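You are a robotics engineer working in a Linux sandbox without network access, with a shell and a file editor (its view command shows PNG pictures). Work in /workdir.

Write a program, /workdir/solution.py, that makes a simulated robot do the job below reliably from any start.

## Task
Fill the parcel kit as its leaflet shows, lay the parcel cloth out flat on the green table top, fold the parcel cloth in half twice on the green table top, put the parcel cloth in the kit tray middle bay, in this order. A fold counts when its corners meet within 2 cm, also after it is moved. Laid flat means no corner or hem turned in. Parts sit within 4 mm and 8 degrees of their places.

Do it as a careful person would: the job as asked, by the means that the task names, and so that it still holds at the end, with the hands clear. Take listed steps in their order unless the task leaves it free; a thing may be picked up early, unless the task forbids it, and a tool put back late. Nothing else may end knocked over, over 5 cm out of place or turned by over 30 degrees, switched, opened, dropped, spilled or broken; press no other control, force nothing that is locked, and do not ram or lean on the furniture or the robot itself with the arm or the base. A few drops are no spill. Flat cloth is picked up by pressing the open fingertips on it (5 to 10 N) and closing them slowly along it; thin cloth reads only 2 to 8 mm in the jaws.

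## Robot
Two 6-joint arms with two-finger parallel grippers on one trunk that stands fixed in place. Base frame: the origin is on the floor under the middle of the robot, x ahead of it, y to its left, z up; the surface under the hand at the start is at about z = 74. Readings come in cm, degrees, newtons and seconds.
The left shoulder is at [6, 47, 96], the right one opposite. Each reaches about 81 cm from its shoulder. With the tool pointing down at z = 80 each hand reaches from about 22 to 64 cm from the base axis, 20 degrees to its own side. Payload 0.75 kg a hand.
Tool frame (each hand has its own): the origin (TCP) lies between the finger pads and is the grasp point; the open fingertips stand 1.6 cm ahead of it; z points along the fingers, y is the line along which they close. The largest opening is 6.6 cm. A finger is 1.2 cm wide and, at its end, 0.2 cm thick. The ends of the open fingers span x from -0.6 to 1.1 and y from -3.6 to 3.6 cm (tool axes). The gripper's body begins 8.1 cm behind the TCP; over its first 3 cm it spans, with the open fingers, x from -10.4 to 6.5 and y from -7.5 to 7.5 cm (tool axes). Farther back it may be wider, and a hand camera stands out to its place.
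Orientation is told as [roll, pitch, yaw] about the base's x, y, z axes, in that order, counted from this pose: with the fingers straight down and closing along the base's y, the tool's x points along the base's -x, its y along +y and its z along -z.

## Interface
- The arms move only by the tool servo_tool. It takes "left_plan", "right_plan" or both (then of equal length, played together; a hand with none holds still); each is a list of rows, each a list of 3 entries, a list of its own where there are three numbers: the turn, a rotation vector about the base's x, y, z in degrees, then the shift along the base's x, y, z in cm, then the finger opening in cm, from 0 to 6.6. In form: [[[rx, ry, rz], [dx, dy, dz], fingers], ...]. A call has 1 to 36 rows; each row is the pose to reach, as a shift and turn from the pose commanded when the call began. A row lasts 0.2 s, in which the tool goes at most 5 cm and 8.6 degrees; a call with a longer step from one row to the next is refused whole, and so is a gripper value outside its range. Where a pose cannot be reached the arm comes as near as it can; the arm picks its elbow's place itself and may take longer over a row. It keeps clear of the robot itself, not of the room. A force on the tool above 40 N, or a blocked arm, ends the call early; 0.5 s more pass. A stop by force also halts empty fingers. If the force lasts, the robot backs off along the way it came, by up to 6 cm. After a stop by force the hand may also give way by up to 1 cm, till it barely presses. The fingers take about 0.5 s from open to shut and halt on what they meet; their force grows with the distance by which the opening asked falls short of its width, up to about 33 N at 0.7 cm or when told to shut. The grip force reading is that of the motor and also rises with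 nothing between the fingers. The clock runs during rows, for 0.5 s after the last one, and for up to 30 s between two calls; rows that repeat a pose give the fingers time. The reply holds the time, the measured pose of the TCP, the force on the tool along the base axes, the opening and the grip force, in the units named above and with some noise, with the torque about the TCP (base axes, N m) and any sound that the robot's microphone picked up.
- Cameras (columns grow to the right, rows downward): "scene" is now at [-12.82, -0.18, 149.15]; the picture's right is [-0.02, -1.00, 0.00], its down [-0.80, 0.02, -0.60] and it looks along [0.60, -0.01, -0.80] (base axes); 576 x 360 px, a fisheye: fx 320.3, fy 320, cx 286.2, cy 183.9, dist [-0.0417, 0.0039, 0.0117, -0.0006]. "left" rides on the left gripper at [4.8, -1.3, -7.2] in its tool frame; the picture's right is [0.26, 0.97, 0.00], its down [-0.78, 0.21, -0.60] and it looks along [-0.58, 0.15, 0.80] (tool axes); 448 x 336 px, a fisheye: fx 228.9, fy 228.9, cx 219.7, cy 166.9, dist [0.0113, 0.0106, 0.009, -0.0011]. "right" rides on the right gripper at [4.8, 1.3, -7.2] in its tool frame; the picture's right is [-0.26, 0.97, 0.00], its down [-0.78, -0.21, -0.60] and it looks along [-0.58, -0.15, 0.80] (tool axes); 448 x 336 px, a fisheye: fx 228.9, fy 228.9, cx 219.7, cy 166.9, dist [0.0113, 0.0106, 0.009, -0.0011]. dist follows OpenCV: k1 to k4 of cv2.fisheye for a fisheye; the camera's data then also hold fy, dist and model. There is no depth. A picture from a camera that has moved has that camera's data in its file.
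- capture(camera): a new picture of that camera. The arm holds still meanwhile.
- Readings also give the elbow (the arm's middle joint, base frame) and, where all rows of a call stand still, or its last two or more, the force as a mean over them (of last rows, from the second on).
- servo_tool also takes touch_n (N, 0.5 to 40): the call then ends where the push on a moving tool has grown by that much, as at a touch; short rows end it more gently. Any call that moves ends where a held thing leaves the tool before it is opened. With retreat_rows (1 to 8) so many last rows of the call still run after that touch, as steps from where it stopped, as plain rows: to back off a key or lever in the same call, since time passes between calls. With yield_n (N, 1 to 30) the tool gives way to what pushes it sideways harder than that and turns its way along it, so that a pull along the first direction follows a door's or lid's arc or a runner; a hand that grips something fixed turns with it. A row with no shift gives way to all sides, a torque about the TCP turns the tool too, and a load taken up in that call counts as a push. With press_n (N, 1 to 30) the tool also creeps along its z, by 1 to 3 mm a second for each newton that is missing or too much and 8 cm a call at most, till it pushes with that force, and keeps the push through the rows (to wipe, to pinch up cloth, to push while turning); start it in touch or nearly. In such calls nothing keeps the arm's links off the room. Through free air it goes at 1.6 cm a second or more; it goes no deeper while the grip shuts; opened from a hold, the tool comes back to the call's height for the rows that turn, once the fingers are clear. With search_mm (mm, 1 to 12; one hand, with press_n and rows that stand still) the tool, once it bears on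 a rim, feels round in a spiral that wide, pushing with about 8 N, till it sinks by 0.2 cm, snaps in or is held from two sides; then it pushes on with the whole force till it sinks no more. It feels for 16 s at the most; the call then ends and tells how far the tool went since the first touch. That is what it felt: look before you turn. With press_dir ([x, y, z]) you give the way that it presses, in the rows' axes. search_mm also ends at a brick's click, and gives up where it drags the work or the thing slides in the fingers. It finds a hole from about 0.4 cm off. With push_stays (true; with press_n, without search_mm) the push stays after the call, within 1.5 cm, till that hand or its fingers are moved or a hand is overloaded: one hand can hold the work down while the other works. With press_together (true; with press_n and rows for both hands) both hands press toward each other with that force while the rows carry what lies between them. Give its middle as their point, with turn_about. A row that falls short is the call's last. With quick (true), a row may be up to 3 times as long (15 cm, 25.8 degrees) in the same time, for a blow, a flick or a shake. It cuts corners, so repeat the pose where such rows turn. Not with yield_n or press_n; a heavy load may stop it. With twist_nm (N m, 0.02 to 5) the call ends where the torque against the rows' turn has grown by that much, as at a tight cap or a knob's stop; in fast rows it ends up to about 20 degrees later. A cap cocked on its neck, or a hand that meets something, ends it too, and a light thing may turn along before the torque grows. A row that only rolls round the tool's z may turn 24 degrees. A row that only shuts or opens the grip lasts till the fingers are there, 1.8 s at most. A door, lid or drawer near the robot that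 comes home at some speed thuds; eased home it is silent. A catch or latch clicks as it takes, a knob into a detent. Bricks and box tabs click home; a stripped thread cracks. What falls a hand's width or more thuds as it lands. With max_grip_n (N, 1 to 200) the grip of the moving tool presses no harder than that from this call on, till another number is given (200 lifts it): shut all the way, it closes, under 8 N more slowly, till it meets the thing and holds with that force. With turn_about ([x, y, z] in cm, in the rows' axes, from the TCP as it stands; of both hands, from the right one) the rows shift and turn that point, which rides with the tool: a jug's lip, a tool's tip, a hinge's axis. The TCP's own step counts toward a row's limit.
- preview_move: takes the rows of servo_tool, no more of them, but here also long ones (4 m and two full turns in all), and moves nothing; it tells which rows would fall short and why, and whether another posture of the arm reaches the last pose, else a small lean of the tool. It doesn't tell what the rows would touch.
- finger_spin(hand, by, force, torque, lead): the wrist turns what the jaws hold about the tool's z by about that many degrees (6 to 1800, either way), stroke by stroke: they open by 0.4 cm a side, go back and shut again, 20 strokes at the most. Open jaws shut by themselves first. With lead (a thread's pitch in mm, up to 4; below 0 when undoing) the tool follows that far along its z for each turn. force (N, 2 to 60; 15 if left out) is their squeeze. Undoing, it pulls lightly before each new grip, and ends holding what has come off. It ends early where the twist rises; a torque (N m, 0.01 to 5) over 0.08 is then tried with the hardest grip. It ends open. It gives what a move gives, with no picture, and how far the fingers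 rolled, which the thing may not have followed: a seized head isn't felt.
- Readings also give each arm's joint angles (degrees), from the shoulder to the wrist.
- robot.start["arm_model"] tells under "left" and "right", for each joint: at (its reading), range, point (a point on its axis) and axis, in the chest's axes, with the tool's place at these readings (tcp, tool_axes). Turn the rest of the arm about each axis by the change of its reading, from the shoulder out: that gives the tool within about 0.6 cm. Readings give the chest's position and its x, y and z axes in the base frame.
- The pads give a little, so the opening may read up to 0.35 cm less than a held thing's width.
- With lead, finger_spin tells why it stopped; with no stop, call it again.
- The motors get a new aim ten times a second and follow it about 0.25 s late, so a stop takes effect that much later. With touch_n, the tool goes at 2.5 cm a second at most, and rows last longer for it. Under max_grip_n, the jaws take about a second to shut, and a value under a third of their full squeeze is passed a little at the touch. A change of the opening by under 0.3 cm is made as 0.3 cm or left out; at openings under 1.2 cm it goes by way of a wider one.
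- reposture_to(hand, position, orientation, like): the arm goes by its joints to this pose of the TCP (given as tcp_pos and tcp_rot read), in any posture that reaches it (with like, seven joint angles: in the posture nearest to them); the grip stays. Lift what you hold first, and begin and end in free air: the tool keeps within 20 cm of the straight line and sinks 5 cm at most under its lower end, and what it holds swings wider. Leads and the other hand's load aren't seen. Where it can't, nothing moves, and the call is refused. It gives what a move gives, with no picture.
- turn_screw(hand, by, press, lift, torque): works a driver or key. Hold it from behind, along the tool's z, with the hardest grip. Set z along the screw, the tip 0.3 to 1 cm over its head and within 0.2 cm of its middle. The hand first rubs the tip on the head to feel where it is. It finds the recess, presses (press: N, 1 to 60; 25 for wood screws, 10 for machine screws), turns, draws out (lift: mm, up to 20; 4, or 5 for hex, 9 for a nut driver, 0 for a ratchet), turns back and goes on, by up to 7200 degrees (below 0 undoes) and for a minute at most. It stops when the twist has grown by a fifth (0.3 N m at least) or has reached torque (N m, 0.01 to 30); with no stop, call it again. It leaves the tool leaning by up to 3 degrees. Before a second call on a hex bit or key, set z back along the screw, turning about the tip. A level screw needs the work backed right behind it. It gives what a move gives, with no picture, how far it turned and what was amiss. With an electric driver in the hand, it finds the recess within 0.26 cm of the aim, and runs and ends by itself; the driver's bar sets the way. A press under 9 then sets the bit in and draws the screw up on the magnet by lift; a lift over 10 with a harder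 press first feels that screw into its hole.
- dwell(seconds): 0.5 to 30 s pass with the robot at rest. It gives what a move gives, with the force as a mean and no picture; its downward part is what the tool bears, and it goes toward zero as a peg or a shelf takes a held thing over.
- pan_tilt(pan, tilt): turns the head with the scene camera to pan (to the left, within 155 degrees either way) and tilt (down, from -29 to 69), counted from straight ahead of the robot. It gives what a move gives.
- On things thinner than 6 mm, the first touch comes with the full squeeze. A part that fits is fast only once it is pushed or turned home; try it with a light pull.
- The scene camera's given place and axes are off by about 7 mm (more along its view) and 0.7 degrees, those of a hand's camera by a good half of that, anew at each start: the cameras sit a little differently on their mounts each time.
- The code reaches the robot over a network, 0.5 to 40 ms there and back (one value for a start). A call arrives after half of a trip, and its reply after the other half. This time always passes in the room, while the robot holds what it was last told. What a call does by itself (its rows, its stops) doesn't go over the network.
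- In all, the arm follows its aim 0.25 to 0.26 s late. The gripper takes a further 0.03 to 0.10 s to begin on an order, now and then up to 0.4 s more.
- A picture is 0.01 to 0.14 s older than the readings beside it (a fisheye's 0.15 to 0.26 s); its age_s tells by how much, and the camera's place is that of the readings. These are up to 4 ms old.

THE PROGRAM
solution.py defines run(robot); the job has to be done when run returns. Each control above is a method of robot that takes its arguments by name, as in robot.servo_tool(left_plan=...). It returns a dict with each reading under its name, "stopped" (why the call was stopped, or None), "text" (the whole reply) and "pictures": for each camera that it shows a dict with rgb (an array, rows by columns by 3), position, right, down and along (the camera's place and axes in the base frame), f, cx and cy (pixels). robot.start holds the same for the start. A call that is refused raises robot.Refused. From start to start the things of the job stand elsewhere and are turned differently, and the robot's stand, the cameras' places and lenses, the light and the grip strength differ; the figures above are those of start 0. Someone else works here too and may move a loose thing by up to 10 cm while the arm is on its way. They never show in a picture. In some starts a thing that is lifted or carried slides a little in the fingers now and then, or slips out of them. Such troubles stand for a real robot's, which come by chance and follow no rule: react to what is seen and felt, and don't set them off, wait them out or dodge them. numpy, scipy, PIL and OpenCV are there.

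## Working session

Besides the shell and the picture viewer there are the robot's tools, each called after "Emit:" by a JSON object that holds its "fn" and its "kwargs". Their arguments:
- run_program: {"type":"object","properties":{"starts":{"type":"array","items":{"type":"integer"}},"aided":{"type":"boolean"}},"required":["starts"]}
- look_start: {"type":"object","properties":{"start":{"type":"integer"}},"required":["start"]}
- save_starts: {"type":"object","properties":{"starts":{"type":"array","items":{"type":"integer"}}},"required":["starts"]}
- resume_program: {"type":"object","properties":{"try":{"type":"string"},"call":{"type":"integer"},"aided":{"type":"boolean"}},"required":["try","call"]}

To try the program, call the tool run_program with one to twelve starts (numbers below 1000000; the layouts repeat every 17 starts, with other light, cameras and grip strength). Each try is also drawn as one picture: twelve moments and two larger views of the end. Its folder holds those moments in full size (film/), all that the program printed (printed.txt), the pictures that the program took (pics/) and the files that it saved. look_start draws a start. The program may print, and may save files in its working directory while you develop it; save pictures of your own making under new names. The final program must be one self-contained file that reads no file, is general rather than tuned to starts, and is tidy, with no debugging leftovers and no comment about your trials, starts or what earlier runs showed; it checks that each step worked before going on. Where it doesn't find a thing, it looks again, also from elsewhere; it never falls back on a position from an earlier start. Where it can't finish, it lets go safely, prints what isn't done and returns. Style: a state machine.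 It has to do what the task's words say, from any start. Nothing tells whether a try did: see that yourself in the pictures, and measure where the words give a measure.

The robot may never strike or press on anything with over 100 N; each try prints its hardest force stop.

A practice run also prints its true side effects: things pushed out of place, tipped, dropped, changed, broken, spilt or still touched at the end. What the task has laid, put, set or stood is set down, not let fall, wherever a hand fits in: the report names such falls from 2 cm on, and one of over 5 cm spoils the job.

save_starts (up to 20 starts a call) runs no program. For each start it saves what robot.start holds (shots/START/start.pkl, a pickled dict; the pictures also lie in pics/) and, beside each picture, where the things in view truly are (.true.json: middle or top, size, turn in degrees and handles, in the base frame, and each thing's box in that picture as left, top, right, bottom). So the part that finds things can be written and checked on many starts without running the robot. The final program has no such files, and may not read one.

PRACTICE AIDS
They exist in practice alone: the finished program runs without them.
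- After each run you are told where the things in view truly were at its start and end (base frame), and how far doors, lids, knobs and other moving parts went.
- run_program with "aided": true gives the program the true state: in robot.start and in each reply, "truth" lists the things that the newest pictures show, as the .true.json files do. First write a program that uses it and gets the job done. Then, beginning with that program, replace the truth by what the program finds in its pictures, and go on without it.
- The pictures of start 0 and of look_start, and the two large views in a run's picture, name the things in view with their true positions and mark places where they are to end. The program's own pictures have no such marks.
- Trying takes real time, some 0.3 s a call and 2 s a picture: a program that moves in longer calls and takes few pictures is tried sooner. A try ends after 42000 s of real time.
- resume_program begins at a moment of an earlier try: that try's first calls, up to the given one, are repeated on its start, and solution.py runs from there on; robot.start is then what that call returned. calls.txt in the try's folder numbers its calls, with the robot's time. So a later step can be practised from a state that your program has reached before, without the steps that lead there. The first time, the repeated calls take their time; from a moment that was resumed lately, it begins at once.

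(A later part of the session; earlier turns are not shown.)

```bash
cd /workdir; cat src/h_cloth.py
```

```text
# ---------------------------------------------------------------- laying out, folding and stowing the cloth

class Cloth:
    """Spreads the cloth by its corners, folds it twice, and lays it in the tray.

    It is folded from far to near, then from right to left, so its four corners end at the near left.
    """

    SIZES = ((SHORT, LONG), (LONG, SHORT / 2), (LONG / 2, SHORT / 2))
    DUTIES = ("the cloth is not laid flat", "its first fold is not made", "its second fold is not made",
              "it is not in the middle bay")

    def __init__(self, rig, finder):
        self.rig, self.finder = rig, finder
        self.hands = Hands(rig, finder.cloth)
        self.outline = self.expected = self.tail = self.pinched = None
        self.spans = []
        self.rounds = self.folds = self.misses = self.stage = 0
        self.smoothed = False

    @property
    def board(self):
        """Where the leaflet begins, behind the place for the cloth."""
        return apply(self.finder.leaflet.T, [[0, -LEAFLET.WIDTH / 2, 0], [0, 8, 0]])[:, 0].min()

    @property
    def wall(self):
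        """Where the tray begins, to the right of the place for the cloth."""
        return apply(self.finder.tray.T, TRAY.pieces()[0])[:, 1].max()

    # ------------------------------------------------------------ looking

    def picture(self, arm=None):
        view = self.rig.picture(arm)
        for thing in (self.finder.leaflet, self.finder.tray):
            for piece in thing.shape.pieces():
                view.hide(apply(thing.T, piece), 2)
        dbg.view(self, view)  # DBG
        return view

    def seen(self, *views):
        return Outline(views, self.finder.front)

    def expect(self, middle, one, other):
        """Notes a rectangle as the place where the cloth should now be."""
        shares = mesh(*[np.linspace(-0.54, 0.54, 7)] * 2)
        points = (middle + shares[np.abs(shares).max(1) > 0.5] @ (one, other))[:, :2]
        self.expected = np.maximum(points, (self.finder.front + 0.8, -np.inf))

    def look(self):
        """Looks at the cloth from both sides, and again wherever its border was hidden."""
        rig, finder = self.rig, self.finder
        points, self.expected = self.expected, None
        for arm in rig.arms:
            arm.grip = OPEN
        if points is None:
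            rig.park(*rig.arms)
            finder.overview()
            points = self.seen(self.picture()).rim[::10]
        middle, views = points.mean(0), []
        wanted = {arm: points[np.sign(arm.shoulder[1]) * (points - middle)[:, 1] > -3] for arm in rig.arms}
        for distance in (36, 30, 38):
            goals = {arm: rig.viewpoint(arm, on_table((own.min(0) + own.max(0)) / 2), distance,
                                        pitches=(-15, -30, -45, 0), points=on_table(own)) for arm, own in wanted.items()}
            goals = {arm: T for arm, T in goals.items() if T is not None}
            crowded = len(goals) == 2 and apart(*(arm.balls(T, OPEN) for arm, T in goals.items())) < 4
            for group in [{arm: T} for arm, T in goals.items()] if crowded else [goals]:
                rig.go_all(({rig.other(arm): rig.other(arm).park for arm in group} if crowded else {}) | group)
                views += [self.picture(arm) for arm in group]
            scene = self.picture()
            self.outline = self.seen(scene, *views)
            hidden = self.outline.rim[~self.outline.sure]
            if len(hidden) < 12:
                break
            hidden = hidden[norm(hidden - hidden[len(hidden) // 2]) < 15]
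            wanted = {min(rig.arms, key=lambda arm: norm(arm.shoulder[:2] - hidden.mean(0))): hidden}
        finder.cloth.shape, finder.cloth.T = Heap(self.outline.chart, self.outline.mask), np.eye(4)
        dbg.outline(self, [scene] + views)  # DBG

    def approach(self, grabs, poses):
        """Brings the hands over their pinches, makes sure that the cloth still lies as it did, and gives their views."""
        self.hands.hover({arm: shifted(T, -grabs[arm].draw) for arm, T in poses.items()},
                         {arm: grab.opening for arm, grab in grabs.items()})
        views = {arm: self.picture(arm) for arm in grabs}
        now = self.seen(*views.values())
        inner = cv2.erode(np.uint8(self.outline.mask), np.ones((7, 7))) > 0
        gone = (inner & (now.seen > 0) & (now.values < 0.2)).sum() * Outline.STEP ** 2
        log('gone', gone)  # DBG
        if gone > 15:
            raise Retry("the cloth has been moved")
        return views

    def offset(self, view, ear, reach):
        """How far from an ear's supposed tip the view shows its outermost edges to meet; nothing, if not within reach."""
        try:
            now = Outline([view], self.finder.front, ear.tip)
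        except Retry:
            return np.zeros(3)
        axes = np.array([ear.along, ear.across])
        rim, tip = (on_table(now.rim[now.sure]) - ear.tip) @ axes.T, np.zeros(2)
        for radius in (reach + 3, 4.5):
            near = rim[norm(rim - tip) < radius]
            if len(near) < 20:
                return np.zeros(3)
            tip = np.percentile(near, 10, axis=0)
        log('offset', ear.tip[:2], tip, len(near), norm(near - tip).min())  # DBG
        return tip @ axes * (norm(tip) < reach and norm(near - tip).min() < 1.8)

    def inspect(self):
        """Tells the step that the cloth is ready for."""
        self.look()
        size, flat = self.SIZES[self.folds], self.folds == 0
        if flat and not self.smoothed and not self.outline.fault(size, 2.2, 3.5, False):
            return "smooth"
        fault = self.outline.fault(size, *((1.2, 2.2), (2.4, 3.5), (2.8, 3.5))[self.folds], flat)
        if fault and self.folds and dbg.V.get('go on'): log('FAULT', fault); fault = None  # DBG
        if fault:
            print(f"the cloth is not {'flat' if flat else 'folded well'} yet: {fault}")
            self.folds = self.misses = 0
        self.stage = 0 if fault else self.folds + 1
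        return "spread" if fault else ("fold", "fold over", "stow")[self.folds]

    # ------------------------------------------------------------ spreading

    def pairs(self):
        """Pairs of corners, the most promising first: those that look most like the ends of a long hem."""
        found, last = [], np.array(self.spans[-2:])
        short = 0.25 if self.spans and last[-1] < 32.5 else 1.0 if len(last) == 2 and (abs(last - 36) < 4).all() else 0.6
        for a, b in itertools.combinations(self.outline.corners()[:7], 2):
            share, angle = self.outline.between(a.point, b.point), abs(wrap(a.inward - b.inward))
            adjacent, long = expit(28 * (0.39 - share)), expit(60 * share - 0.06 * angle - 10)
            value = 0.1 + adjacent * (long + short * (1 - long))
            for corner in (a, b):
                value *= np.interp(corner.score, (0, 0.1, 0.2, 0.4, 0.55), (0.3, 0.45, 0.7, 1.1, 1.25))
                if self.tail is not None and (corner.point - self.outline.middle) @ self.tail > 4:
                    value *= 1.25
            if self.tail is not None and last[-1] >= 40:
                value *= 1 if sum(norm(self.pinched - corner.point).min() < 8 for corner in (a, b)) == 1 else 0.1
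            if 17 < norm(b.point - a.point) < LONG + 2.5:
                found.append((value, a, b))
        return sorted(found, key=lambda entry: -entry[0])

    @staticmethod
    def corner_grab(corner):
        return Grab(corner.point + 2.3 * turn(2, corner.inward)[:, 0], corner.inward + 90, 4.4,
                    slack=30 if corner.score > 0.2 else 45)

    def lift_plan(self, corners):
        """The grabs that bring two corners up side by side, and to which side the cloth will trail from them."""
        left, right = self.rig.arms
        grabs = {arm: self.corner_grab(corner) for arm, corner in corners.items()}
        line, middle = grabs[left].point - grabs[right].point, (grabs[left].point + grabs[right].point) / 2
        body = sum(c.score * turn(2, c.inward)[:, 0] for c in corners.values()) + 0.02 * (self.outline.middle - middle)
        sense, swivel = np.sign(np.cross(body, line)[2]), wrap(90 - heading(line))
        shares = np.array([0, 0.33, 0.66, 1])
        centres = middle + shares[:, None] * (on_table((36, 6)) - middle) + (7 + 25 * shares[:, None]) * Z
        for arm, side in ((left, 1), (right, -1)):
            spin = np.clip(wrap(90 - 90 * sense - 45 * side * sense - corners[arm].inward - swivel), -50, 50)
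            grabs[arm].stops = [*(centres + side * 0.46 * turn(2, shares * swivel) @ line),
                                on_table((35 - 12 * sense, 9 + 18 * side), 1)]
            grabs[arm].spins = np.r_[shares, 1] * (swivel + spin)
        return grabs, sense

    def choose(self):
        """The best pair of corners that the hands can take: grabs, plan and side; None if there is none."""
        left, right = self.rig.arms
        pairs, ease, options = self.pairs(), {}, []
        least = 0.18 if norm(self.outline.middle - on_table((36, 5))) > 13 else 0
        for value, a, b in pairs:
            for corners in ({left: a, right: b}, {left: b, right: a}):
                for key in corners.items():
                    if key not in ease:
                        ease[key] = self.hands.ease(key[0], self.corner_grab(key[1]))
                if unit(corners[left].point - corners[right].point)[1] > -0.45 and value > least * pairs[0][0]:
                    options.append((sum(ease[key] for key in corners.items()) / 6 - np.log(value), corners))
        for cost, corners in sorted(options, key=lambda entry: entry[0])[:6]:
            if np.isfinite(cost):
                grabs, sense = self.lift_plan(corners)
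                effort, plan = self.hands.plan(grabs)
                log('pair', cost, effort, sense, [(a.name, c.point[:2], c.inward, c.score) for a, c in corners.items()])  # DBG
                if plan:
                    return grabs, plan, sense
        return None

    def hang(self, tips):
        """How far the cloth hangs down between the hands."""
        view, drops = self.picture(), np.arange(45, 15, -0.5)
        points = np.linspace(*tips, 15)[:, None] - drops[:, None] * Z
        covered = (sample(view.covered(), view.pixel(points)) * view.sees(points)).mean(0) > 0.25
        log('hang', drops[covered.argmax()], covered.any())  # DBG
        return np.clip(drops[covered.argmax()] - 1 if covered.any() else SHORT - 3, 24, LONG - 3)

    def spread(self):
        """Lifts two corners, stretches the cloth between them and lays it down trailing."""
        hands = self.hands
        self.rounds += 1
        choice = self.choose()
        if not choice or self.rounds % 8 == 0:
            return "fetch"
        grabs, plan, sense = choice
        self.approach(grabs, plan[0])
        hands.take(grabs, plan[0], dict.fromkeys(grabs, 0.12))
        self.finder.cloth.T, self.smoothed = None, False
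        hands.carry(plan[1:-1], 2.5)
        self.lay_out(hands.stretch(plan[-2]), sense)
        return "inspect"

    def lay_out(self, span, sense):
        """Lays down the cloth that hangs between the hands, trailing from them along x with this sense."""
        rig, hands, front = self.rig, self.hands, self.finder.front
        sides = dict(zip(rig.arms, (Y, -Y)))
        length = SHORT - 3 if span < 40 else 23.0
        if span <= 32.5:
            hands.carry(hands.onward({arm: [on_table((35, 4), 44) + span / 2 * side] for arm, side in sides.items()}), 2.5)
            length = self.hang([apply(arm.tcp, PAD) for arm in rig.arms])
        depth = min(length + 3, SHORT)
        least = front + (1.3 if front < 20 else 2.5)
        near = np.clip(self.board - SHORT - 4.4, least, max(23, least)) + (SHORT - depth) / 2
        drag = np.clip(self.board - 0.5 - near - depth if sense > 0 else near - 17.8, 2.0, 5)
        for smoothing, back, aside in itertools.product((True, False), (0, 1.5, 3.5), (0, -2.5, 3)):
            middle = on_table((near + depth / 2, max(9.3 if span > 32.5 else 6, self.wall + 8 + span / 2) + aside))
            end = middle - sense * (depth / 2 - 3 - back) * X
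            way = trailing(end, sense * X, length, drag, length + 3 - depth)
            way = way if smoothing else np.vstack([way, end + 0.8 * Z])
            draws = {arm: 1.5 * (sense * X - side) for arm, side in sides.items()}
            landings = {arm: Grab(end + span / 2 * side - draws[arm], upright_yaw(arm.tcp) + 90, 4.6, draws[arm], 30)
                        for arm, side in sides.items() if smoothing}
            plan = hands.onward({arm: way + span / 2 * side for arm, side in sides.items()}, landings)
            if plan:
                break
        log('lay', span, sense, near, length, smoothing, back, aside, plan and list(plan[-1].values()))  # DBG
        if landings:
            hands.lay(landings, plan)
        else:
            hands.carry(plan)
            hands.release(rig.arms)
        self.tail, self.pinched = sense * X, end + np.outer((0.5, -0.5), span * Y)
        self.spans.append(span)
        self.expect(middle, X * depth, Y * max(span + 6, 34))

    def smooth(self):
        """Wipes out the corners that were pinched, and any other that is not sharp."""
        hands, quad = self.hands, self.outline.quad()
        sharp = [corner.point for corner in self.outline.corners() if corner.score > 0.3]
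        self.smoothed, self.expected = True, self.outline.rim[::10]
        for row in np.split(np.argsort(quad[:, 0]), 2):
            ears = {}
            for arm, k in zip(self.rig.arms, row[np.argsort(-quad[row, 1])]):
                if (all(norm(point - quad[k]) > 1.2 for point in sharp)
                        or self.tail is not None and norm(self.pinched - quad[k]).min() < 9):
                    sides = unit(quad[k - 3] - quad[k]), unit(quad[k - 1] - quad[k])
                    options = [Ear(quad[k], *sides, angle, (0, 0)).pinch(OPEN, -3) for angle in (45, 30, 60)]
                    costs = [hands.ease(arm, grab) + 1.5 * bool(number) for number, grab in enumerate(options)]
                    log('smooth', arm.name, quad[k][:2], costs)  # DBG
                    if np.isfinite(min(costs)):
                        ears[arm] = options[np.argmin(costs)]
            plan = ears and hands.plan(ears)[1]
            if plan:
                hands.hover(plan[0], dict.fromkeys(ears, 0.9))
                hands.wipe(ears, plan[0])
        return "inspect"

    def fetch(self):
        """Brings the cloth within reach of both hands, or shakes it up, by taking it with one."""
        hands, options = self.hands, []
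        middle, shake = self.outline.middle, self.rounds % 8 == 0
        for corner, arm in itertools.product(self.outline.corners()[:7], self.rig.arms):
            grab = self.corner_grab(corner)
            lead = unit(on_table((36, 3)) - middle)
            end = on_table((36, 3), 1) + 9 * lead
            grab.stops = [grab.point + 6 * Z, *([on_table((33, 3 - 8 * arm.sign), 44)] * shake), end + 6 * Z, end]
            grab.spins = np.zeros(len(grab.stops))
            options.append((hands.ease(arm, grab) / 3 - 3 * unit(corner.point - middle) @ lead - corner.score, arm, grab))
        for _, arm, grab in sorted(options, key=lambda entry: entry[0])[:6]:
            plan = hands.plan({arm: grab})[1]
            if plan:
                log('fetch', arm.name, grab.point, grab.stops[-1])  # DBG
                self.approach({arm: grab}, plan[0])
                hands.take({arm: grab}, plan[0], {arm: 0.12})
                self.finder.cloth.T = self.tail = None
                hands.carry(plan[1:], 2.5)
                hands.release([arm])
                return "inspect"
        raise Retry("no hand reaches the cloth")

    def put_down(self):
        """After a mishap: lowers what the hands still hold onto the middle of the table, and frees them."""
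        rig, hands = self.rig, self.hands
        arms, self.expected = hands.holding, None
        for arm in rig.arms:
            if arm not in arms:
                rig.fingers({arm: max(arm.width, 3.0)})
                rig.rise(arm)
        if len(arms) == 1:
            rig.park(rig.other(arms[0]))
        tips = np.array([apply(arm.tcp, PAD) for arm in arms])
        if arms and (tips[:, 2].max() > TABLE + 4 or tips[:, 1].max() < self.wall):
            middle, height = tips.mean(0), tips[:, 2].max() - TABLE
            offsets = (tips - middle) * (1, 1, 0)
            offsets *= 15 / max(15, norm(offsets[0]))
            lifts = [on_table(middle, 36), on_table((38, 2), 36)] * int(middle[1] < self.wall + 5)
            for x, y in ((29, 6), (33, 9), (27, 0), (36, 3)):
                way = np.array((lifts or [on_table((42, y), min(height, 36))])
                               + [on_table((x + 7, y), min(height, 36) / 2 + 1), on_table((x, y), 1)])
                plan = hands.onward({arm: way + offset for arm, offset in zip(arms, offsets)})
                if plan:
                    hands.carry(plan)
                    break
            self.tail = None
        if arms:
            hands.release(arms)

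    # ------------------------------------------------------------ folding

    def crease_grabs(self, ends, tips):
        """The grabs that lift the cloth by the crease between its ends, and trail its hems to the place for their tips."""
        across, hang = unit(ends[0] - ends[1]), (SHORT - 5.5) / 2
        swivel, half, end = wrap(90 - heading(across)), norm(ends[0] - ends[1]) / 2 - 2.8, tips + (hang + 0.5) * X
        way = np.vstack([trailing(end, -X, hang, 5) + 0.3 * Z, end + 0.7 * Z])
        middle, grabs = ends.mean(0) - 0.33 * np.cross(across, Z), {}
        for arm, sense in zip(self.rig.arms, (1, -1)):
            grab = grabs[arm] = Grab(middle + sense * half * across, heading(across) + 90, 5.5)
            grab.stops = np.vstack([grab.point + (hang + 5) * Z, way + sense * half * Y])
            grab.spins = swivel * np.r_[0, np.ones(len(way))]
        return grabs

    def fold(self):
        """Pinches the cloth at both ends of the crease, lifts it so that it hangs double, and lays it down trailing."""
        hands, quad = self.hands, self.outline.quad()
        middles = (quad + np.roll(quad, -1, 0)) / 2
        ends = max((middles[::2], middles[1::2]), key=lambda ends: norm(ends[0] - ends[1]))
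        for x, y in itertools.product((0, 1.5, -1.5), (13.5, 11.5)):
            tips = on_table((max(28.5, self.finder.front + 5.5) + x, y))
            grabs = self.crease_grabs(ends[np.argsort(-ends[:, 1])], tips)
            cost, plan = hands.plan(grabs)
            log('fold way', ends[:, :2].round(1).tolist(), tips[:2], cost)  # DBG
            if plan:
                break
        else:
            print("the hands do not reach the crease")
            return "spread"
        self.approach(grabs, plan[0])
        dbg.status('before fold')  # DBG
        hands.take(grabs, plan[0], dict.fromkeys(grabs, 0.12))
        self.finder.cloth.T = self.tail = None
        hands.carry(plan[1:3], 2.0)
        self.rig.call("dwell", seconds=0.5)
        hands.carry(plan[3:], 1.5)
        hands.loosen(grabs, 3.0, 0.1 * Z, 2.5 * (X + Z))
        self.expect(tips + SHORT / 4 * X, SHORT / 2 * X, LONG * Y)
        self.folds = 1
        return "inspect"

    def fold_over(self):
        """Lifts the strip's right end with both hands, and turns it over onto the left end, which it draws near."""
        rig, hands, quad = self.rig, self.hands, self.outline.quad()
        start, end = (row[np.argsort(row[:, 0])] for row in np.split(quad[np.argsort(quad[:, 1])], 2))
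        along = unit(end[1] - start[1])
        across = np.cross(along, Z)
        ears = {rig.left: Ear(start[0], along, across, 0, (-0.65, 1.5)), rig.right: Ear(start[1], along, -across, 0, (-0.6, 1.6))}
        grabs = {arm: ear.pinch(4.6, 1.2) for arm, ear in ears.items()}
        arc = np.array([(-22.5, 22), (-18.5, 19), (-9, 13), (-3, 5.5), (0, 1.5)]) @ (along, Z)
        for y in max(5, self.wall + 24.5) + np.array([0, 1.5, -1.5]):
            move = (y - grabs[rig.left].shut[1]) * along
            for grab in grabs.values():
                grab.stops, grab.spins = grab.shut + np.vstack([3 * along + 6 * Z, move + arc]), np.zeros(6)
            cost, plan = hands.plan(grabs)
            log('fold over way', start[:, :2].round(1).tolist(), y, cost, plan and list(plan[0].values()))  # DBG
            if plan:
                break
        else:
            print("the hands do not reach the end of the folded cloth")
            self.folds = 0
            return "spread"
        views = self.approach(grabs, plan[0])
        poses = {arm: shifted(T, self.offset(views[arm], ears[arm], 2.5)) for arm, T in plan[0].items()}
        dbg.quick(self, 'before')  # DBG
        hands.take(grabs, poses, dict.fromkeys(grabs, 0.24))
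        dbg.quick(self, 'taken', rig.left)  # DBG
        self.finder.cloth.T = None
        hands.carry(plan[1:-1], 2.2)
        tail = Ear(start[0] + move + 7.7 * along, -along, across, 0, (0, 0))
        corner = tail.tip + self.offset(self.picture(rig.left), tail, 4)
        dbg.quick(self, 'aim', None, corner)  # DBG
        pads = {arm: apply(arm.tcp, PAD) * (1, 1, 0) for arm in grabs}
        goal = on_table(corner - 3.95 * along + 1.9 * across, 1.5) - pads[rig.left]
        hands.carry(hands.onward({arm: [pad + goal + 1.5 * Z, pad + goal] for arm, pad in pads.items()}), 1.0)
        hands.loosen(grabs, 2.4, 1.2 * along, along + 3 * Z)
        dbg.quick(self, 'folded', rig.left)  # DBG
        self.expect(corner - LONG / 4 * along + SHORT / 4 * across, LONG / 2 * along, SHORT / 2 * across)
        self.folds, self.misses = 2, 0
        grabs = {rig.left: Ear(corner + 0.4 * Z, -along, across, 0, (-0.35, 1.9)).pinch(OPEN, -2)}
        plan = hands.plan(grabs)[1]
        if plan:
            rig.slide(rig.right, shifted(rig.right.tcp, 4 * Z - 10 * Y))
            hands.wipe(grabs, plan[0])
        return "inspect"

    # ------------------------------------------------------------ stowing

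    def berths(self, along):
        """Where the packet's middle is to lie, and the turns that set its long side along the bay."""
        tray = self.finder.tray.T
        return [(apply(tray, (TRAY.FLOOR + 0.2) * Z), wrap(heading(sense * tray[:, 0]) - heading(along))) for sense in (1, -1)]

    def packet_grab(self, ear, quad, place, swivel):
        """The grab across the ear that holds its four corners together, and trails the packet to its place."""
        grab, middle = Grab(ear.at(5.2), heading(ear.way) + 90, OPEN), quad.mean(0)
        grab = dbg.V['grab'](ear) if 'grab' in dbg.V else grab  # DBG
        R, away = turn(2, swivel), unit(middle - grab.shut)
        hang, end = ((quad - grab.shut) @ away).max(), place + R @ (grab.shut - middle + 0.7 * away)
        way = np.vstack([trailing(end, R @ away, hang, 1.0), end + 0.6 * Z])
        high = [on_table(point, hang + 13) for point in (middle, (middle + way[0]) / 2, way[0])]
        grab.stops = np.array([grab.shut + 4 * away + 8 * Z, grab.shut + 8 * away + (hang + 5) * Z, *high, *way])
        grab.spins = swivel * np.r_[0, 0, 0.2, 0.6, np.ones(len(way) + 1)]
        if 'dress' in dbg.V: dbg.V['dress'](grab, R @ ear.way)  # DBG
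        return grab

    def left_behind(self, arm, ear):
        """Whether a layer still lies at an ear that this hand has lifted."""
        view = self.picture(arm)
        points = ear.start + mesh(np.linspace(0.3, 2.5, 8), np.linspace(0.3, 2.5, 8)) @ (ear.along, ear.across)
        share = (sample(view.covered(), view.pixel(points)) * view.sees(points)).mean()
        log('behind', share, view.sees(points).mean()); dbg.quick(self, 's-lifted'); share = dbg.behind(ear.tip, self.folds, share)  # DBG
        return share > 0.3

    def stow(self):
        """Takes the packet by its four corners, trails it into the middle bay, and pats the corners down."""
        rig, hands, finder, arm = self.rig, self.hands, self.finder, self.rig.right
        finder.follow(finder.tray, rig.picture())
        quad = self.outline.quad()
        k = (quad @ (X - Y)).argmin()
        across, along = unit(np.array(sorted((quad[k - 1] - quad[k], quad[k - 3] - quad[k]), key=norm)))
        ear, options = Ear(quad[k], along, across, 45, (0, 0)), []
        for place, swivel in self.berths(along):
            grab = self.packet_grab(ear, quad, place, swivel)
            cost, plan = hands.plan({arm: grab})
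            log('stow way', swivel, cost)  # DBG
            options.append((cost + abs(swivel) / 180 + 3 * (turn(2, swivel) @ ear.way)[0], plan, grab, turn(2, swivel)))
        _, plan, grab, R = min(options, key=lambda entry: entry[0])
        if not plan:
            raise Retry("the right hand cannot take the packet to the tray")
        log('stow', quad[k], grab.point, grab.closing, [plan[0][arm], plan[-1][arm]])  # DBG
        view = self.approach({arm: grab}, plan[0])[arm]
        poses = {arm: shifted(plan[0][arm], self.offset(view, ear, 2.5))}
        dbg.quick(self, 's-before')  # DBG
        hands.take({arm: grab}, poses, {arm: 0.3}, 10)
        hands.carry(plan[1:2])
        if self.left_behind(arm, ear):
            print("a layer of the cloth was left behind")
            hands.lay({arm: grab}, [poses])
            self.expected, self.misses = self.outline.rim[::10], self.misses + 1
            return "inspect"
        finder.cloth.T = None
        hands.carry(plan[2:6], 2.6)
        dbg.quick(self, 's-hanging', arm)  # DBG
        hands.carry(plan[6:], 1.6)
        dbg.quick(self, 's-landed', arm)  # DBG
        if 'let go' in dbg.V: return dbg.V['let go'](self, grab, R @ ear.way, grab.stops[-1] + R @ (ear.tip - grab.shut))  # DBG
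        hands.loosen([arm], 4.0, 0.1 * Z, -3.5 * arm.tcp[:3, 2])
        dbg.quick(self, 's-opened', arm)  # DBG
        self.pat(arm, grab.stops[-1] + R @ (ear.at(2.4) - grab.shut) - 0.3 * Z, heading(R @ ear.way))
        dbg.quick(self, 's-patted', arm)  # DBG
        return "check"

    def pat(self, arm, point, closing):
        plan = self.hands.plan({arm: Grab(point, closing, 0.9, slack=45)})[1]
        if plan:
            self.rig.glide({arm: [shifted(plan[0][arm], 4.5 * Z)]}, 1.5, openings={arm: 0.9})
            self.hands.press(plan[0], 6)
            self.hands.lift([arm], 9)

    def check(self):
        """Looks whether the packet lies in the middle bay, inside its walls."""
        rig, tray = self.rig, self.finder.tray
        floor = apply(tray.T, mesh(np.linspace(-7, 7, 15), np.linspace(-5, 5, 11), [TRAY.FLOOR + 1]))
        walls = apply(tray.T, TRAY.lines[np.abs(TRAY.lines[:, 1]) < 10, :3])
        rig.right.grip = OPEN
        goal = rig.viewpoint(rig.right, pos(tray.T), 28, pitches=(-30, -15, -45, 0), points=walls)
        if goal is not None:
            rig.go(rig.right, goal)
        view = rig.picture(rig.right)
        filled, covered = ((sample(view.share("cloth", "white", "tinted"), view.pixel(points)) > 0.5)[view.sees(points)]
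                           for points in (floor, walls))
        log('check', filled.sum(), len(filled), covered.sum(), len(covered)); dbg.view(self, view, 'check'); dbg.quick(self, 'stowed')  # DBG
        if filled.sum() < 0.4 * len(filled) + 1:
            raise Retry("the packet is not in the middle bay")
        self.stage = len(self.DUTIES)
        return "finish"
```

```bash
cd /workdir; tail -12 runs/021_start79/log.txt | cut -c1-260; ls runs/021_start79; tail -5 runs/021_start79/printed.txt 2>/dev/null | cut -c1-300; cat dev/xl.sh; cat dev/e10.py
```

```text
[220 465] KIT SKIPPED
[220 465] did give up min 125.00
[220 465] STATE give up CHECKPOINT 220 23.99 -13.25 465.00
[220 465] KIT SKIPPED
[220 465] did give up min 125.00
[220 465] STATE give up CHECKPOINT 220 23.99 -13.25 465.00
[220 465] KIT SKIPPED
[220 465] did give up min 125.00
[220 465] STATE give up CHECKPOINT 220 23.99 -13.25 465.00
[220 465] TIME UP
[220 465] TRUE end ((36.09 -1.10 74.10) (49.48 -3.05 74.10) (61.97 -6.69 74.10) (42.32 -20.02 74.10)) open 0.31 top 79.60 d01 13.5 d32 23.7 d03 19.9 d12 13.0 max 26.5
[220 465] REAL MIN 125.00 cpu 4006.56
dbg
keep
log.txt
pics
printed.txt
solution.py
Not done: the gum bottle is not in its place; the gum bottle is not in its place; the candle is not in its place; the candle is not in its place; the wax stick is not in its place; the wax stick is not in its place; the parcel seal is not in its place; the cloth is not laid flat; its first fold is n
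Not done: the gum bottle is not in its place; the gum bottle is not in its place; the candle is not in its place; the candle is not in its place; the wax stick is not in its place; the wax stick is not in its place; the parcel seal is not in its place; the cloth is not laid flat; its first fold is n
Not done: the gum bottle is not in its place; the gum bottle is not in its place; the candle is not in its place; the candle is not in its place; the wax stick is not in its place; the wax stick is not in its place; the parcel seal is not in its place; the cloth is not laid flat; its first fold is n
Not done: the gum bottle is not in its place; the gum bottle is not in its place; the candle is not in its place; the candle is not in its place; the wax stick is not in its place; the wax stick is not in its place; the parcel seal is not in its place; the cloth is not laid flat; its first fold is n
Not done: the gum bottle is not in its place; the gum bottle is not in its place; the candle is not in its place; the candle is not in its place; the wax stick is not in its place; the wax stick is not in its place; the parcel seal is not in its place; the cloth is not laid flat; its first fold is n
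#!/bin/bash
# the experiment lines of the newest n runs
for d in $(ls -d /workdir/runs/* | tail -${1:-1}); do echo "== $(basename $d)"; grep -E "VARIANT|XP|stopped|lifted|stroked|EXCEP|Error|REAL|shape|RETRY" $d/log.txt | sed -E "s/'shots.*behind': 1, //" | cut -c1-330; done
# ---- dev: quick clear, truth-aimed fold-2 and stow experiments
import os, time, traceback, json
def bias(job):
    A, B = [], []
    for t in job.finder.parts:
        c = [np.array(u['centre']) for u in dbg.STATE.get('truth') or [] if u['name'] == t.shape.name]
        if t.T is not None and c:
            c = min(c, key=lambda p: norm(p - t.middle))
            if norm(c - t.middle) < 2.5: A.append(c[:2]); B.append(t.middle[:2])
    if len(A) > 3:
        A, B = np.array(A), np.array(B); a, b = A - A.mean(0), B - B.mean(0)
        ang = np.degrees(np.arctan2((a[:, 0] * b[:, 1] - a[:, 1] * b[:, 0]).sum(), (a * b).sum()))
        R = turn(2, ang); dbg.BIAS[0] = pose(np.r_[B.mean(0), 0] - R @ np.r_[A.mean(0), 0], R); log('BIAS', len(A), ang, B.mean(0) - A.mean(0))
def clear(job):
    rig, f, kit = job.rig, job.finder, job.kit; L, R = rig.arms
    todo = [t for t in [f.black, f.pink] + f.parts if t.T is not None and t.middle[0] < 64 and abs(t.middle[1] - 8) < (44 if isinstance(t.shape, Block) else 36)]
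    dump = {L: pose((25, 84, 92), tool(60)), R: pose((25, -92, 92), tool(-60))}
    for _ in range(14):
        jobs = {}
        for arm in (L, R):
            for t in sorted(todo, key=lambda t: norm(t.middle - arm.shoulder)):
                w = kit.picks(arm, t) if all(t is not o for o, _ in jobs.values()) else None
                if w and all(apart(arm.balls(w[0][1], OPEN), o.balls(T, OPEN)) > 6 for o, (_, T) in jobs.items()): jobs[arm] = (t, w[0][1]); break
        if not jobs: break
        try:
            for a, (t, T) in jobs.items(): a.grip = wide(t.shape); todo.remove(t)
            rig.go_all({a: backed(T, 6) for a, (t, T) in jobs.items()})
            rig.glide({a: [T] for a, (t, T) in jobs.items()}, 2.5); rig.fingers({a: 0 for a in jobs})
            log('clear', [(t.shape.name, a.width) for a, (t, T) in jobs.items()])
            for a, (t, T) in jobs.items(): t.T = None
            rig.glide({a: [shifted(T, 17 * Z)] for a, (t, T) in jobs.items()}, 4)
            rig.go_all({a: dump[a] for a in jobs}); rig.fingers({a: OPEN for a in jobs})
        except Retry as e:
            log('RETRY', e); rig.fingers({a: OPEN for a in rig.arms}); [rig.rise(a) for a in rig.arms]
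    for slot in kit.slots: slot.thing = True
    return 'inspect'

def ticket():
    "a number that no other start of this run has drawn"
    d = '/workdir/dev/tickets/' + os.path.basename(os.getcwd())[:3]; os.makedirs(d, exist_ok=True)
    for k in range(99):
        try: os.close(os.open(f'{d}/{k}', os.O_CREAT | os.O_EXCL)); return k
        except FileExistsError: pass
def variant(name):
    for k in ('grab', 'dress', 'let go'): dbg.V.pop(k, None)
    log('XP VARIANT', name)
    if name == 'vee':
        dbg.V['grab'] = lambda ear: Ear(ear.tip, ear.along, ear.across, 45, (1.45, 1.45)).pinch(OPEN, 1)
        def dress(grab, way): grab.stops[-1] += 0.5 * Z
        def go(c, grab, way, tip):
            arm = c.rig.right; c.hands.loosen([arm], 2.2, 0.8 * Z, -3.5 * arm.tcp[:3, 2]); dbg.quick(c, 's-opened', arm)
            c.pat(arm, grab.stops[-1] - 0.8 * Z, heading(way) + 90); dbg.quick(c, 's-patted', arm); return 'check'
        dbg.V.update({'dress': dress, 'let go': go})
    if name == 'abut':
        dbg.V['grab'] = lambda ear: Ear(ear.tip, ear.along, ear.across, 42, (-0.1, -0.1)).pinch(4.4, 3)
        def dress(grab, way):
            grab.stops[-1] += 0.7 * Z; grab.leans = 25 * np.cross(Z, -way) * np.r_[np.zeros(7), 0.2, 0.5, 0.8, 1, 1, 1][:, None]
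        def go(c, grab, way, tip):
            arm = c.rig.right; c.hands.loosen([arm], 2.4, 0.4 * Z - 0.5 * way, -3.5 * arm.tcp[:3, 2]); dbg.quick(c, 's-opened', arm)
            G = {arm: Grab(tip - 1.0 * Z + 3.6 * way, heading(way), OPEN, 3.3 * way, heel=-5)}; plan = c.hands.plan(G)[1]
            if plan: c.hands.wipe(G, plan[0]); dbg.quick(c, 's-wiped', arm)
            return 'check'
        dbg.V.update({'dress': dress, 'let go': go})
KINDS = ('across', 'vee', 'abut')
def stow(job):
    c = job.cloth
    if not hasattr(c, 'ticket'): c.ticket, c.trials = ticket(), 0
    spread = dbg.quick(c, 'packet') or 0; variant(KINDS[(c.ticket + c.trials) % 3]); c.trials += 1
    if c.trials > 2 or spread > 3.0 or time.time() - T0 > 60 * (CAP - 12): return c.stow()
    place = on_table((36, -2 + max(0, c.wall + 22)), 0.2); c.berths = lambda along: [(place, wrap(-90 - heading(along)))]
    try: n = c.stow()
    finally: del c.berths
    if n == 'check': c.expect(place, 16 * X, 22 * Y)
    return 'inspect'
def give_up(job):
    if not job.kit.slot or not job.calibrated: return job.give_up()
    job.give_up(); log('KIT SKIPPED')
    for t in job.finder.parts + [job.finder.black, job.finder.pink]:
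        if t.placed: t.middle_kept = True
    return 'clear'
CAP = 125
def run(robot):
    global T0
    if (again := dbg.resumed(robot, globals())): job, state = again
    else: job, state = Job(robot), 'wake'
    T0 = time.time(); dbg.V.update({'quick': 1, 'keep': 1, 'go on': 1, 'true behind': 1})
    def wrap_state(name, f):
        def g(job):
            if time.time() - T0 > 60 * CAP and name not in ('finish', 'check', 'stow') or name == 'spread' and time.time() - T0 > 60 * (CAP - 25):
                log('TIME UP'); dbg.status('end'); return 'done'
            try:
                n = f(job); log('did', name, 'min', (time.time() - T0) / 60)
                if name == 'survey': bias(job)
                return n
            except Retry:
                if name == 'check': log('XP failed', traceback.format_exc()[-200:]); return 'finish'
                raise
            except Exception as e:
                log('EXCEPTION', traceback.format_exc()); raise Retry('EXCEPTION ' + repr(e)[:80])
        return g
    Job.STATES = {k: wrap_state(k, f) for k, f in (Job.STATES | {'clear': clear, 'stow': stow, 'give up': give_up}).items()}
    Job.PATIENCE = {'kit': 14, 'cloth': 30}; job.run(state); log('REAL MIN', (time.time() - T0) / 60, 'cpu', time.process_time())
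```

```bash
cd /workdir; cat dev/dbg.py | head -170; cat src/e_outline.py
```

```text
import numpy as np, pickle, cv2, time, os
from PIL import Image
np.set_printoptions(suppress=True,linewidth=220,precision=2)
QUIET=[False]; ECHO=[False]; STATE={'t':0,'n':0}
def fmt(a):
    if isinstance(a,np.ndarray) and a.shape==(4,4):
        return 'P(%.2f %.2f %.2f|x %.1f|z %.3f %.3f %.3f)'%(*a[:3,3],np.degrees(np.arctan2(a[1,0],a[0,0])),*a[:3,2])
    if isinstance(a,(float,np.floating)): return '%.2f'%a
    if isinstance(a,(list,tuple)): return '('+' '.join(fmt(x) for x in a)+')'
    return str(a)
def log(*a):
    s='[%d %.0f] '%(STATE['n'],STATE['t'])+' '.join(fmt(x) for x in a)
    if ECHO[0]: print(s)
    elif not QUIET[0]:
        with open('log.txt','a') as f: f.write(s+'\n')
def keep(name,obj):
    if ECHO[0] or QUIET[0]: return
    os.makedirs('keep',exist_ok=True)
    pickle.dump(obj,open('keep/%s.pkl'%name,'wb'))
def overlay(view,items=(),z=1):
    im=view.rgb.copy(); im[view.hidden>0]=im[view.hidden>0]//2+np.uint8([0,0,50])
    im=cv2.resize(im,None,fx=z,fy=z,interpolation=cv2.INTER_CUBIC)
    for k,it in enumerate(items):
        P=it[0].edges(it[1],view.eye)[0] if isinstance(it,tuple) else np.reshape(it,(-1,3))
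        for u in (view.pixel(P)+.5)*z-.5: cv2.circle(im,(int(round(u[0])),int(round(u[1]))),1 if isinstance(it,tuple) else 2,[(0,255,255),(255,255,0),(255,0,255)][k%3],-1)
    return im
def snap(name,view,items=()):
    if ECHO[0] or QUIET[0]: return
    os.makedirs('dbg',exist_ok=True)
    im=view if isinstance(view,np.ndarray) else overlay(view,items,2)
    Image.fromarray(im).save('dbg/%04d_%s.jpg'%(STATE['n'],name.replace(' ','_')),quality=90)
def truth(thing):
    """the true entry nearest to a thing's supposed middle, as text"""
    try:
        T=thing.T;m=thing.middle if hasattr(thing.shape,'length') else T[:3,3]-T[:3,2]*thing.shape.half[2]
        t=min((t for t in STATE['truth'] if t['name']==thing.shape.name),key=lambda t:np.linalg.norm(t['centre']-m))
        return 'mine-true %s true %s yaw %s tilt %s'%((m-t['centre']).round(2),t['centre'],t.get('yaw'),t.get('tilt'))
    except Exception as e: return ''
def _shared(G): return {k:v for k,v in G.items() if k in ('TRAY','BLACK','PINK','REEL','BOTTLE','CANDLE','WAX','SEAL','LEAFLET')}
def checkpoint(job,state,G):
    if ECHO[0] or QUIET[0]: return
    ids={id(v):k for k,v in _shared(G).items()};ids[id(job.rig.robot)]='robot'
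    class P(pickle.Pickler):
        def persistent_id(s,o):
            if isinstance(o,type) and G.get(o.__name__) is o: return 'class '+o.__name__
            return ids.get(id(o))
        def reducer_override(s,o):
            if type(o).__name__=='View': return (object.__new__,(type(o),),dict(o.__dict__,maps=None))
            return NotImplemented
    os.makedirs('keep',exist_ok=True)
    P(open('keep/ck%04d.pkl'%STATE['n'],'wb'),2).dump((job,state,dict(STATE)))
def restore(path,robot,G):
    class U(pickle.Unpickler):
        def persistent_load(s,k): return robot if k=='robot' else G[k[6:]] if k.startswith('class ') else G[k]
    job,state,st=U(open(path,'rb')).load();STATE.update(st)
    import glob; fs=glob.glob(os.path.dirname(path)+'/view*.pkl')
    if fs: BIAS[0]=pickle.load(open(sorted(fs)[-1],'rb'))['bias']
    return job,state
def resumed(robot,G):
    """(job,state) if this run is a resume; dev/resume.json maps 'time' of the moment to a checkpoint"""
    import glob,json
    if robot.start.get('time',0)<1: return None
    best=None
    for d in open('/workdir/dev/resume.txt').read().split():
        for l in open(f'/workdir/runs/{d}/log.txt'):
            if ' CHECKPOINT ' in l:
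                w=l.split();k=w.index('CHECKPOINT');miss=abs(float(w[k+2])-robot.start['left_tcp_pos'][0])+abs(float(w[k+3])-robot.start['right_tcp_pos'][1])+abs(float(w[k+4])-robot.start['time'])/20
                if best is None or miss<=best[0]: best=(miss,f'/workdir/runs/{d}/keep/ck%04d.pkl'%int(w[k+1]))
    job,state=restore(best[1],robot,G);log('resumed',best)
    return job,state
def mark(job,state,G):
    log('STATE',state,'CHECKPOINT',STATE['n'],job.rig.left.fk(job.rig.left.q)[0,3],job.rig.right.fk(job.rig.right.q)[1,3],float(STATE['t']))
    checkpoint(job,state,G)
# ---- cloth
V={}; BIAS=[np.eye(4)]
def tc():
    return next((t for t in STATE.get('truth') or [] if t['name']=='parcel cloth'),None)
def own():
    t=tc(); return None if not t or 'own_corners' not in t else np.array(t['own_corners'])@BIAS[0][:3,:3].T+BIAS[0][:3,3]
def view(c,v,name='v'):
    if ECHO[0] or QUIET[0]: return
    name+='-'+(v.arm.name if v.arm else 'scene'); snap(name,v.rgb)
    if V.get('keep'): keep('view%04d_%s'%(STATE['n'],name),dict(rgb=v.rgb,lens=v.lens,frame=v.frame,hidden=v.hidden,reference=v.reference,arm=v.arm and v.arm.name,truth=STATE.get('truth') or [],tcps=[b.tcp for b in c.rig.arms],bias=BIAS[0],tray=c.rig.things[0].T,leaflet=c.rig.things[3].T))
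def status(name):
    C=own()
    if C is not None:
        D=np.linalg.norm(C[:,None]-C,axis=-1)
        log('TRUE',name,C.round(2).tolist(),'open',tc()['lies_open'],'top',tc()['top_z'],'d01 %.1f d32 %.1f d03 %.1f d12 %.1f max %.1f'%(D[0,1],D[3,2],D[0,3],D[1,2],D.max()))
def shots(c,name):
    if not V.get('shots'): return
    for a in [a for a in c.rig.arms if a.tcp[0,3]>18 and abs(a.tcp[1,3])<56][:2]+[None]*(name!='pinched'): view(c,c.rig.picture(a),name)
    status(name); log('widths',[a.width for a in c.rig.arms],[a.tcp[:3,3] for a in c.rig.arms])
def crease(c,across):
    C=own()
    if C is None: return ''
    out=[]
    for a,b in (c.rig.arms,c.rig.arms[::-1]):
        p,q=[x.tcp[:3,:3]@(.25,0,1.6)+x.tcp[:3,3] for x in (a,b)]; d=(C-p)@across; near=np.linalg.norm(C-p,axis=1)<np.linalg.norm(C-q,axis=1)
        out.append(d[near].round(2).tolist())
    return 'true offsets %s'%out
def outline(c,vs):
    status('look')
    if ECHO[0] or QUIET[0]: return
    o=c.outline; m=o.middle; H=27; st=H/195; g=np.arange(H,-H,-st)[:390]; P=np.stack(np.meshgrid(g+m[0],g+m[1],[74.15],indexing='ij'),-1)[:,:,0]; acc=0;w=0
    for v in vs:
        k=v.sees(P)*(1/np.linalg.norm(P-v.eye,axis=-1))**8; u=v.pixel(P).astype(np.float32); acc=acc+k[...,None]*cv2.remap(v.rgb,u[...,0],u[...,1],cv2.INTER_LINEAR); w=w+k
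    im=np.ascontiguousarray(np.uint8(acc/(w[...,None]+1e-40))); U=lambda p:(int(round((m[1]+H-p[1])/st)),int(round((m[0]+H-p[0])/st)))
    for p,s in zip(o.rim,o.sure): cv2.circle(im,U(p),0,(0,0,255) if s else (255,0,255))
    for k,p in enumerate(own() if own() is not None else []): cv2.circle(im,U(p),2,(255,0,0),-1); cv2.putText(im,str(k),U(p-(2,0,0)),0,.4,(255,0,0),1)
    for k in o.corners()[:6]:
        a=np.radians(k.inward); cv2.line(im,U(k.point),U(k.point+2.3*np.array([np.cos(a),np.sin(a),0])),(0,255,255),1); cv2.putText(im,'%d'%(100*k.score),U(k.point+(1,0,0)),0,.45,(255,255,0),1)
    cv2.putText(im,'%.0f %.0f'%tuple(m[:2]),(300,385),0,.45,(255,255,255),1); snap('top',im)
def behind(corner,folds,share):
    """the true verdict, where there is one"""
    C=own()
    if C is None or not V.get('true behind'): return share
    near=C[np.argsort(np.linalg.norm(C[:,:2]-corner[:2],axis=1))[:2*folds]]
    low=near[:,2].min()<75.6; log('true behind',low,near[:,2]); return float(low)
def quick(c,name,arm=None,corner=None):
    "perhaps one hand picture, and the true tips"
    if not V.get('quick'): return
    if arm: view(c,c.rig.picture(arm),name)
    C=own(); nm=np.linalg.norm
    if C is None: return
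    D=nm(C[:,None]-C,axis=-1); H=nm(C[:,None,:2]-C[:,:2],axis=-1); P=np.array([.25,0,1.6])
    near=[(a.name[0],k,t.round(1).tolist()) for a in c.rig.arms for k in range(4) for t in [a.tcp[:3,:3].T@(C[k]-a.tcp[:3,3])-P] if nm(t)<8 and a.width<3]
    log('XP',name,'spread %.1f (3d %.1f)'%(H.max(),D.max()),'rel',(C-np.r_[C[:,:2].mean(0),74]).round(1).tolist(),'mean',C.mean(0)[:2],*(['corner',corner[:2]] if corner is not None else []),*(['tool',near,[a.width for a in c.rig.arms]] if near else []))
    return H.max()
# ---------------------------------------------------------------- seeing the cloth

LONG, SHORT = 41.5, 29.1


class Corner:
    """A tip of the cloth's outline, the heading into the cloth there, and how like a free corner it is."""

    def __init__(self, point, inward, score):
        self.point, self.inward, self.score = on_table(point), inward, score


class Outline:
    """What some views show of the cloth on the table, or of its part about a spot."""

    STEP = 0.2

    def __init__(self, views, front, spot=None):
        low, high = ((0, -48), (front + 58, 40)) if spot is None else (spot[:2] - 10, spot[:2] + 10)
        chart = self.chart = Chart((max(low[0], front + 0.3), low[1]), high, self.STEP)
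        total, weights = 0, 1e-6
        for view in views:
            values, seen = chart.draw(view, view.covered(), TABLE + 0.15)
            weight = seen * (view.lens[0] / norm(on_table(chart.xy) - view.eye)) ** 2 * (4 - 3 * values)
            total, weights = total + weight * values, weights + weight
        self.values, self.seen = np.float32(total / weights), np.uint8(weights > 1e-3)
        if low[0] < front + 0.3 and len(self.values) > 8:
            self.values[:7] = np.minimum(self.values[:7], cv2.dilate(self.values[7:8], np.ones((1, 9))))
        self.mask = largest(cv2.morphologyEx(np.uint8(self.values > 0.5), cv2.MORPH_OPEN, np.ones((3, 3))), 3)
        self.area = self.mask.sum() * self.STEP ** 2
        if self.area < (25 if spot is None else 5):
            raise Retry("the cloth is not in view")
        cells = cv2.findContours(np.uint8(self.mask), cv2.RETR_EXTERNAL, cv2.CHAIN_APPROX_NONE)[0][0][:, 0, ::-1]
        rim = chart.place(np.vstack([cells, cells[:1]]))
        arcs = np.r_[0, np.cumsum(norm(np.diff(rim, axis=0)))]
        rim = np.stack([np.interp(np.arange(0, arcs[-1], self.STEP), arcs, column) for column in rim.T], -1)
        self.rim = sum(np.roll(rim, k, 0) for k in (-1, 0, 1)) / 3
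        self.sure = self.at(cv2.erode(self.seen, np.ones((5, 5)), borderValue=0), self.rim) > 0
        self.middle = on_table(chart.xy[self.mask].mean(0))

    def at(self, image, points):
        return sample(image, self.chart.cell(points)[..., ::-1])

    def corners(self):
        """The tips of the outline, the likeliest corners first."""
        rim, count = self.rim, len(self.rim)
        sides, bows, straights, gaps = [], [], [], []
        for sense in (1, -1):
            arcs = rim[(np.arange(count)[:, None] + sense * np.arange(4, 50)) % count]
            side = unit(arcs[:, 12:17].mean(1) - arcs[:, :3].mean(1))
            across = side[:, ::-1] * (1, -1)
            offsets = np.abs(((arcs - arcs[:, :3].mean(1)[:, None]) * across[:, None]).sum(-1))
            sides.append(side)
            bows.append(offsets[:, :18].max(1))
            straights.append(np.cumprod(offsets < 0.3 + 0.015 * np.arange(46), 1).mean(1))
            gaps.append(((rim - arcs[:, :3].mean(1)) * across).sum(-1))
        angles = np.degrees(np.arccos(np.clip((sides[0] * sides[1]).sum(-1), -1, 1)))
        inward = unit(sides[0] + sides[1])
        scores = (np.exp(-0.5 * ((angles - 88) / 16) ** 2) / (1 + (np.hypot(*bows) / 0.45) ** 2)
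                  / (1 + (np.hypot(*gaps) / 0.35) ** 2) * (0.3 + 0.7 * np.sqrt(straights[0] * straights[1])))
        scores = np.maximum(scores * (0.12 + 0.88 * self.sure), 0.04 * (1 - angles / 160))
        scores *= self.at(np.uint8(self.mask), rim + 1.5 * inward) > 0
        corners = []
        while scores.max() > 0.005:
            k = scores.argmax()
            corners.append(Corner(rim[k] - 0.15 * inward[k], heading(inward[k]), scores[k]))
            scores[norm(rim - rim[k]) < 3] = 0
        return corners

    def border(self, a, b, shares, reach):
        """How far the border lies to the right of the line from a to b, at these shares of it; nan where unseen."""
        steps = np.linspace(-reach, reach, 81)
        points = (a + shares[:, None] * (b - a))[:, None] + steps[:, None] * np.cross(unit(b - a), Z)
        values = self.at(self.values, points)
        inside = np.minimum.accumulate(np.maximum.accumulate(values[:, ::-1], 1)[:, ::-1], 1)
        known = (self.at(self.seen, points) > 0).all(1) & (inside[:, 0] > 0.9) & (inside[:, -1] < 0.1)
        return np.where(known, reach * (2 * inside.mean(1) - 1), np.nan)

    def between(self, a, b):
        """The share of the rim that lies between two points on it, the shorter way round."""
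        share = abs(norm(self.rim - a[:2]).argmin() - norm(self.rim - b[:2]).argmin()) / len(self.rim)
        return min(share, 1 - share)

    def quad(self):
        """The corners, anticlockwise, at which the outline's four straight sides meet."""
        corners = on_table(cv2.boxPoints(cv2.minAreaRect(np.float32(self.rim))))
        corners = corners[np.argsort(heading(corners - corners.mean(0)))]
        shares = np.linspace(0.12, 0.88, 30)
        for reach in (2.0, 0.8):
            lines = []
            for a, b in zip(corners, np.roll(corners, -1, 0)):
                ends = straight(shares, self.border(a, b, shares, reach))
                a, b = np.array([a, b]) + np.nan_to_num(ends)[:, None] * np.cross(unit(b - a), Z)
                lines.append(np.cross([*a[:2], 1], [*b[:2], 1]))
            meets = np.cross(np.roll(lines, 1, 0), lines)
            corners = on_table(meets[:, :2] / meets[:, 2:])
        return corners

    def fault(self, size, over, under, flat):
        """What keeps the outline from being a rectangle of this size, within these margins; None if nothing."""
        quad = self.quad()
        sides = norm(np.roll(quad, -1, 0) - quad)
        misses = sides - np.tile(sorted(size, reverse=bool(sides[0] > sides[1])), 2)
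        polygon = np.float32(quad[:, :2])
        depths = np.array([cv2.pointPolygonTest(polygon, point, True) for point in self.rim[self.sure].tolist()])
        clear = norm(self.rim[self.sure][:, None] - polygon).min(1) > 4
        sharp = [corner.point for corner in self.corners() if corner.score > 0.06]
        tips = [min((norm(point - corner) for point in sharp), default=np.inf) for corner in quad]
        log('shape', sides, 'area', self.area / np.prod(size), cv2.contourArea(polygon) / np.prod(size), 'depths', depths.min(), depths[clear].max(), 'tips', tips, 'sure', self.sure.mean())  # DBG
        if misses.max() > over or misses.min() < -under:
            return f"it measures {sides[::2].mean():.1f} by {sides[1::2].mean():.1f} cm"
        if max(-depths.min(), depths[clear].max()) > (1.6 if flat else 2.5):
            return "a side is not straight"
        if flat and max(tips) > 1.8:
            return "a corner is turned in"
        if flat and cv2.contourArea(polygon) < 0.945 * np.prod(size):
            return "it is wrinkled"
        return None


def straight(shares, values):
    """The values at shares 0 and 1 of a straight line through the known values, outliers left aside."""
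    known = np.isfinite(values)
    if known.sum() < 4:
        return np.full(2, np.nan)
    factors, values = np.stack([1 - shares, shares], -1)[known], values[known]
    ends = np.full(2, np.median(values))
    for scale in (0.6, 0.3, 0.2, 0.2):
        weights = 1 / (1 + ((values - factors @ ends) / scale) ** 2)
        ends = np.linalg.solve(factors.T * weights @ factors + 0.02 * np.array([[1, -1], [-1, 1]]), factors.T @ (weights * values))
    return ends
```

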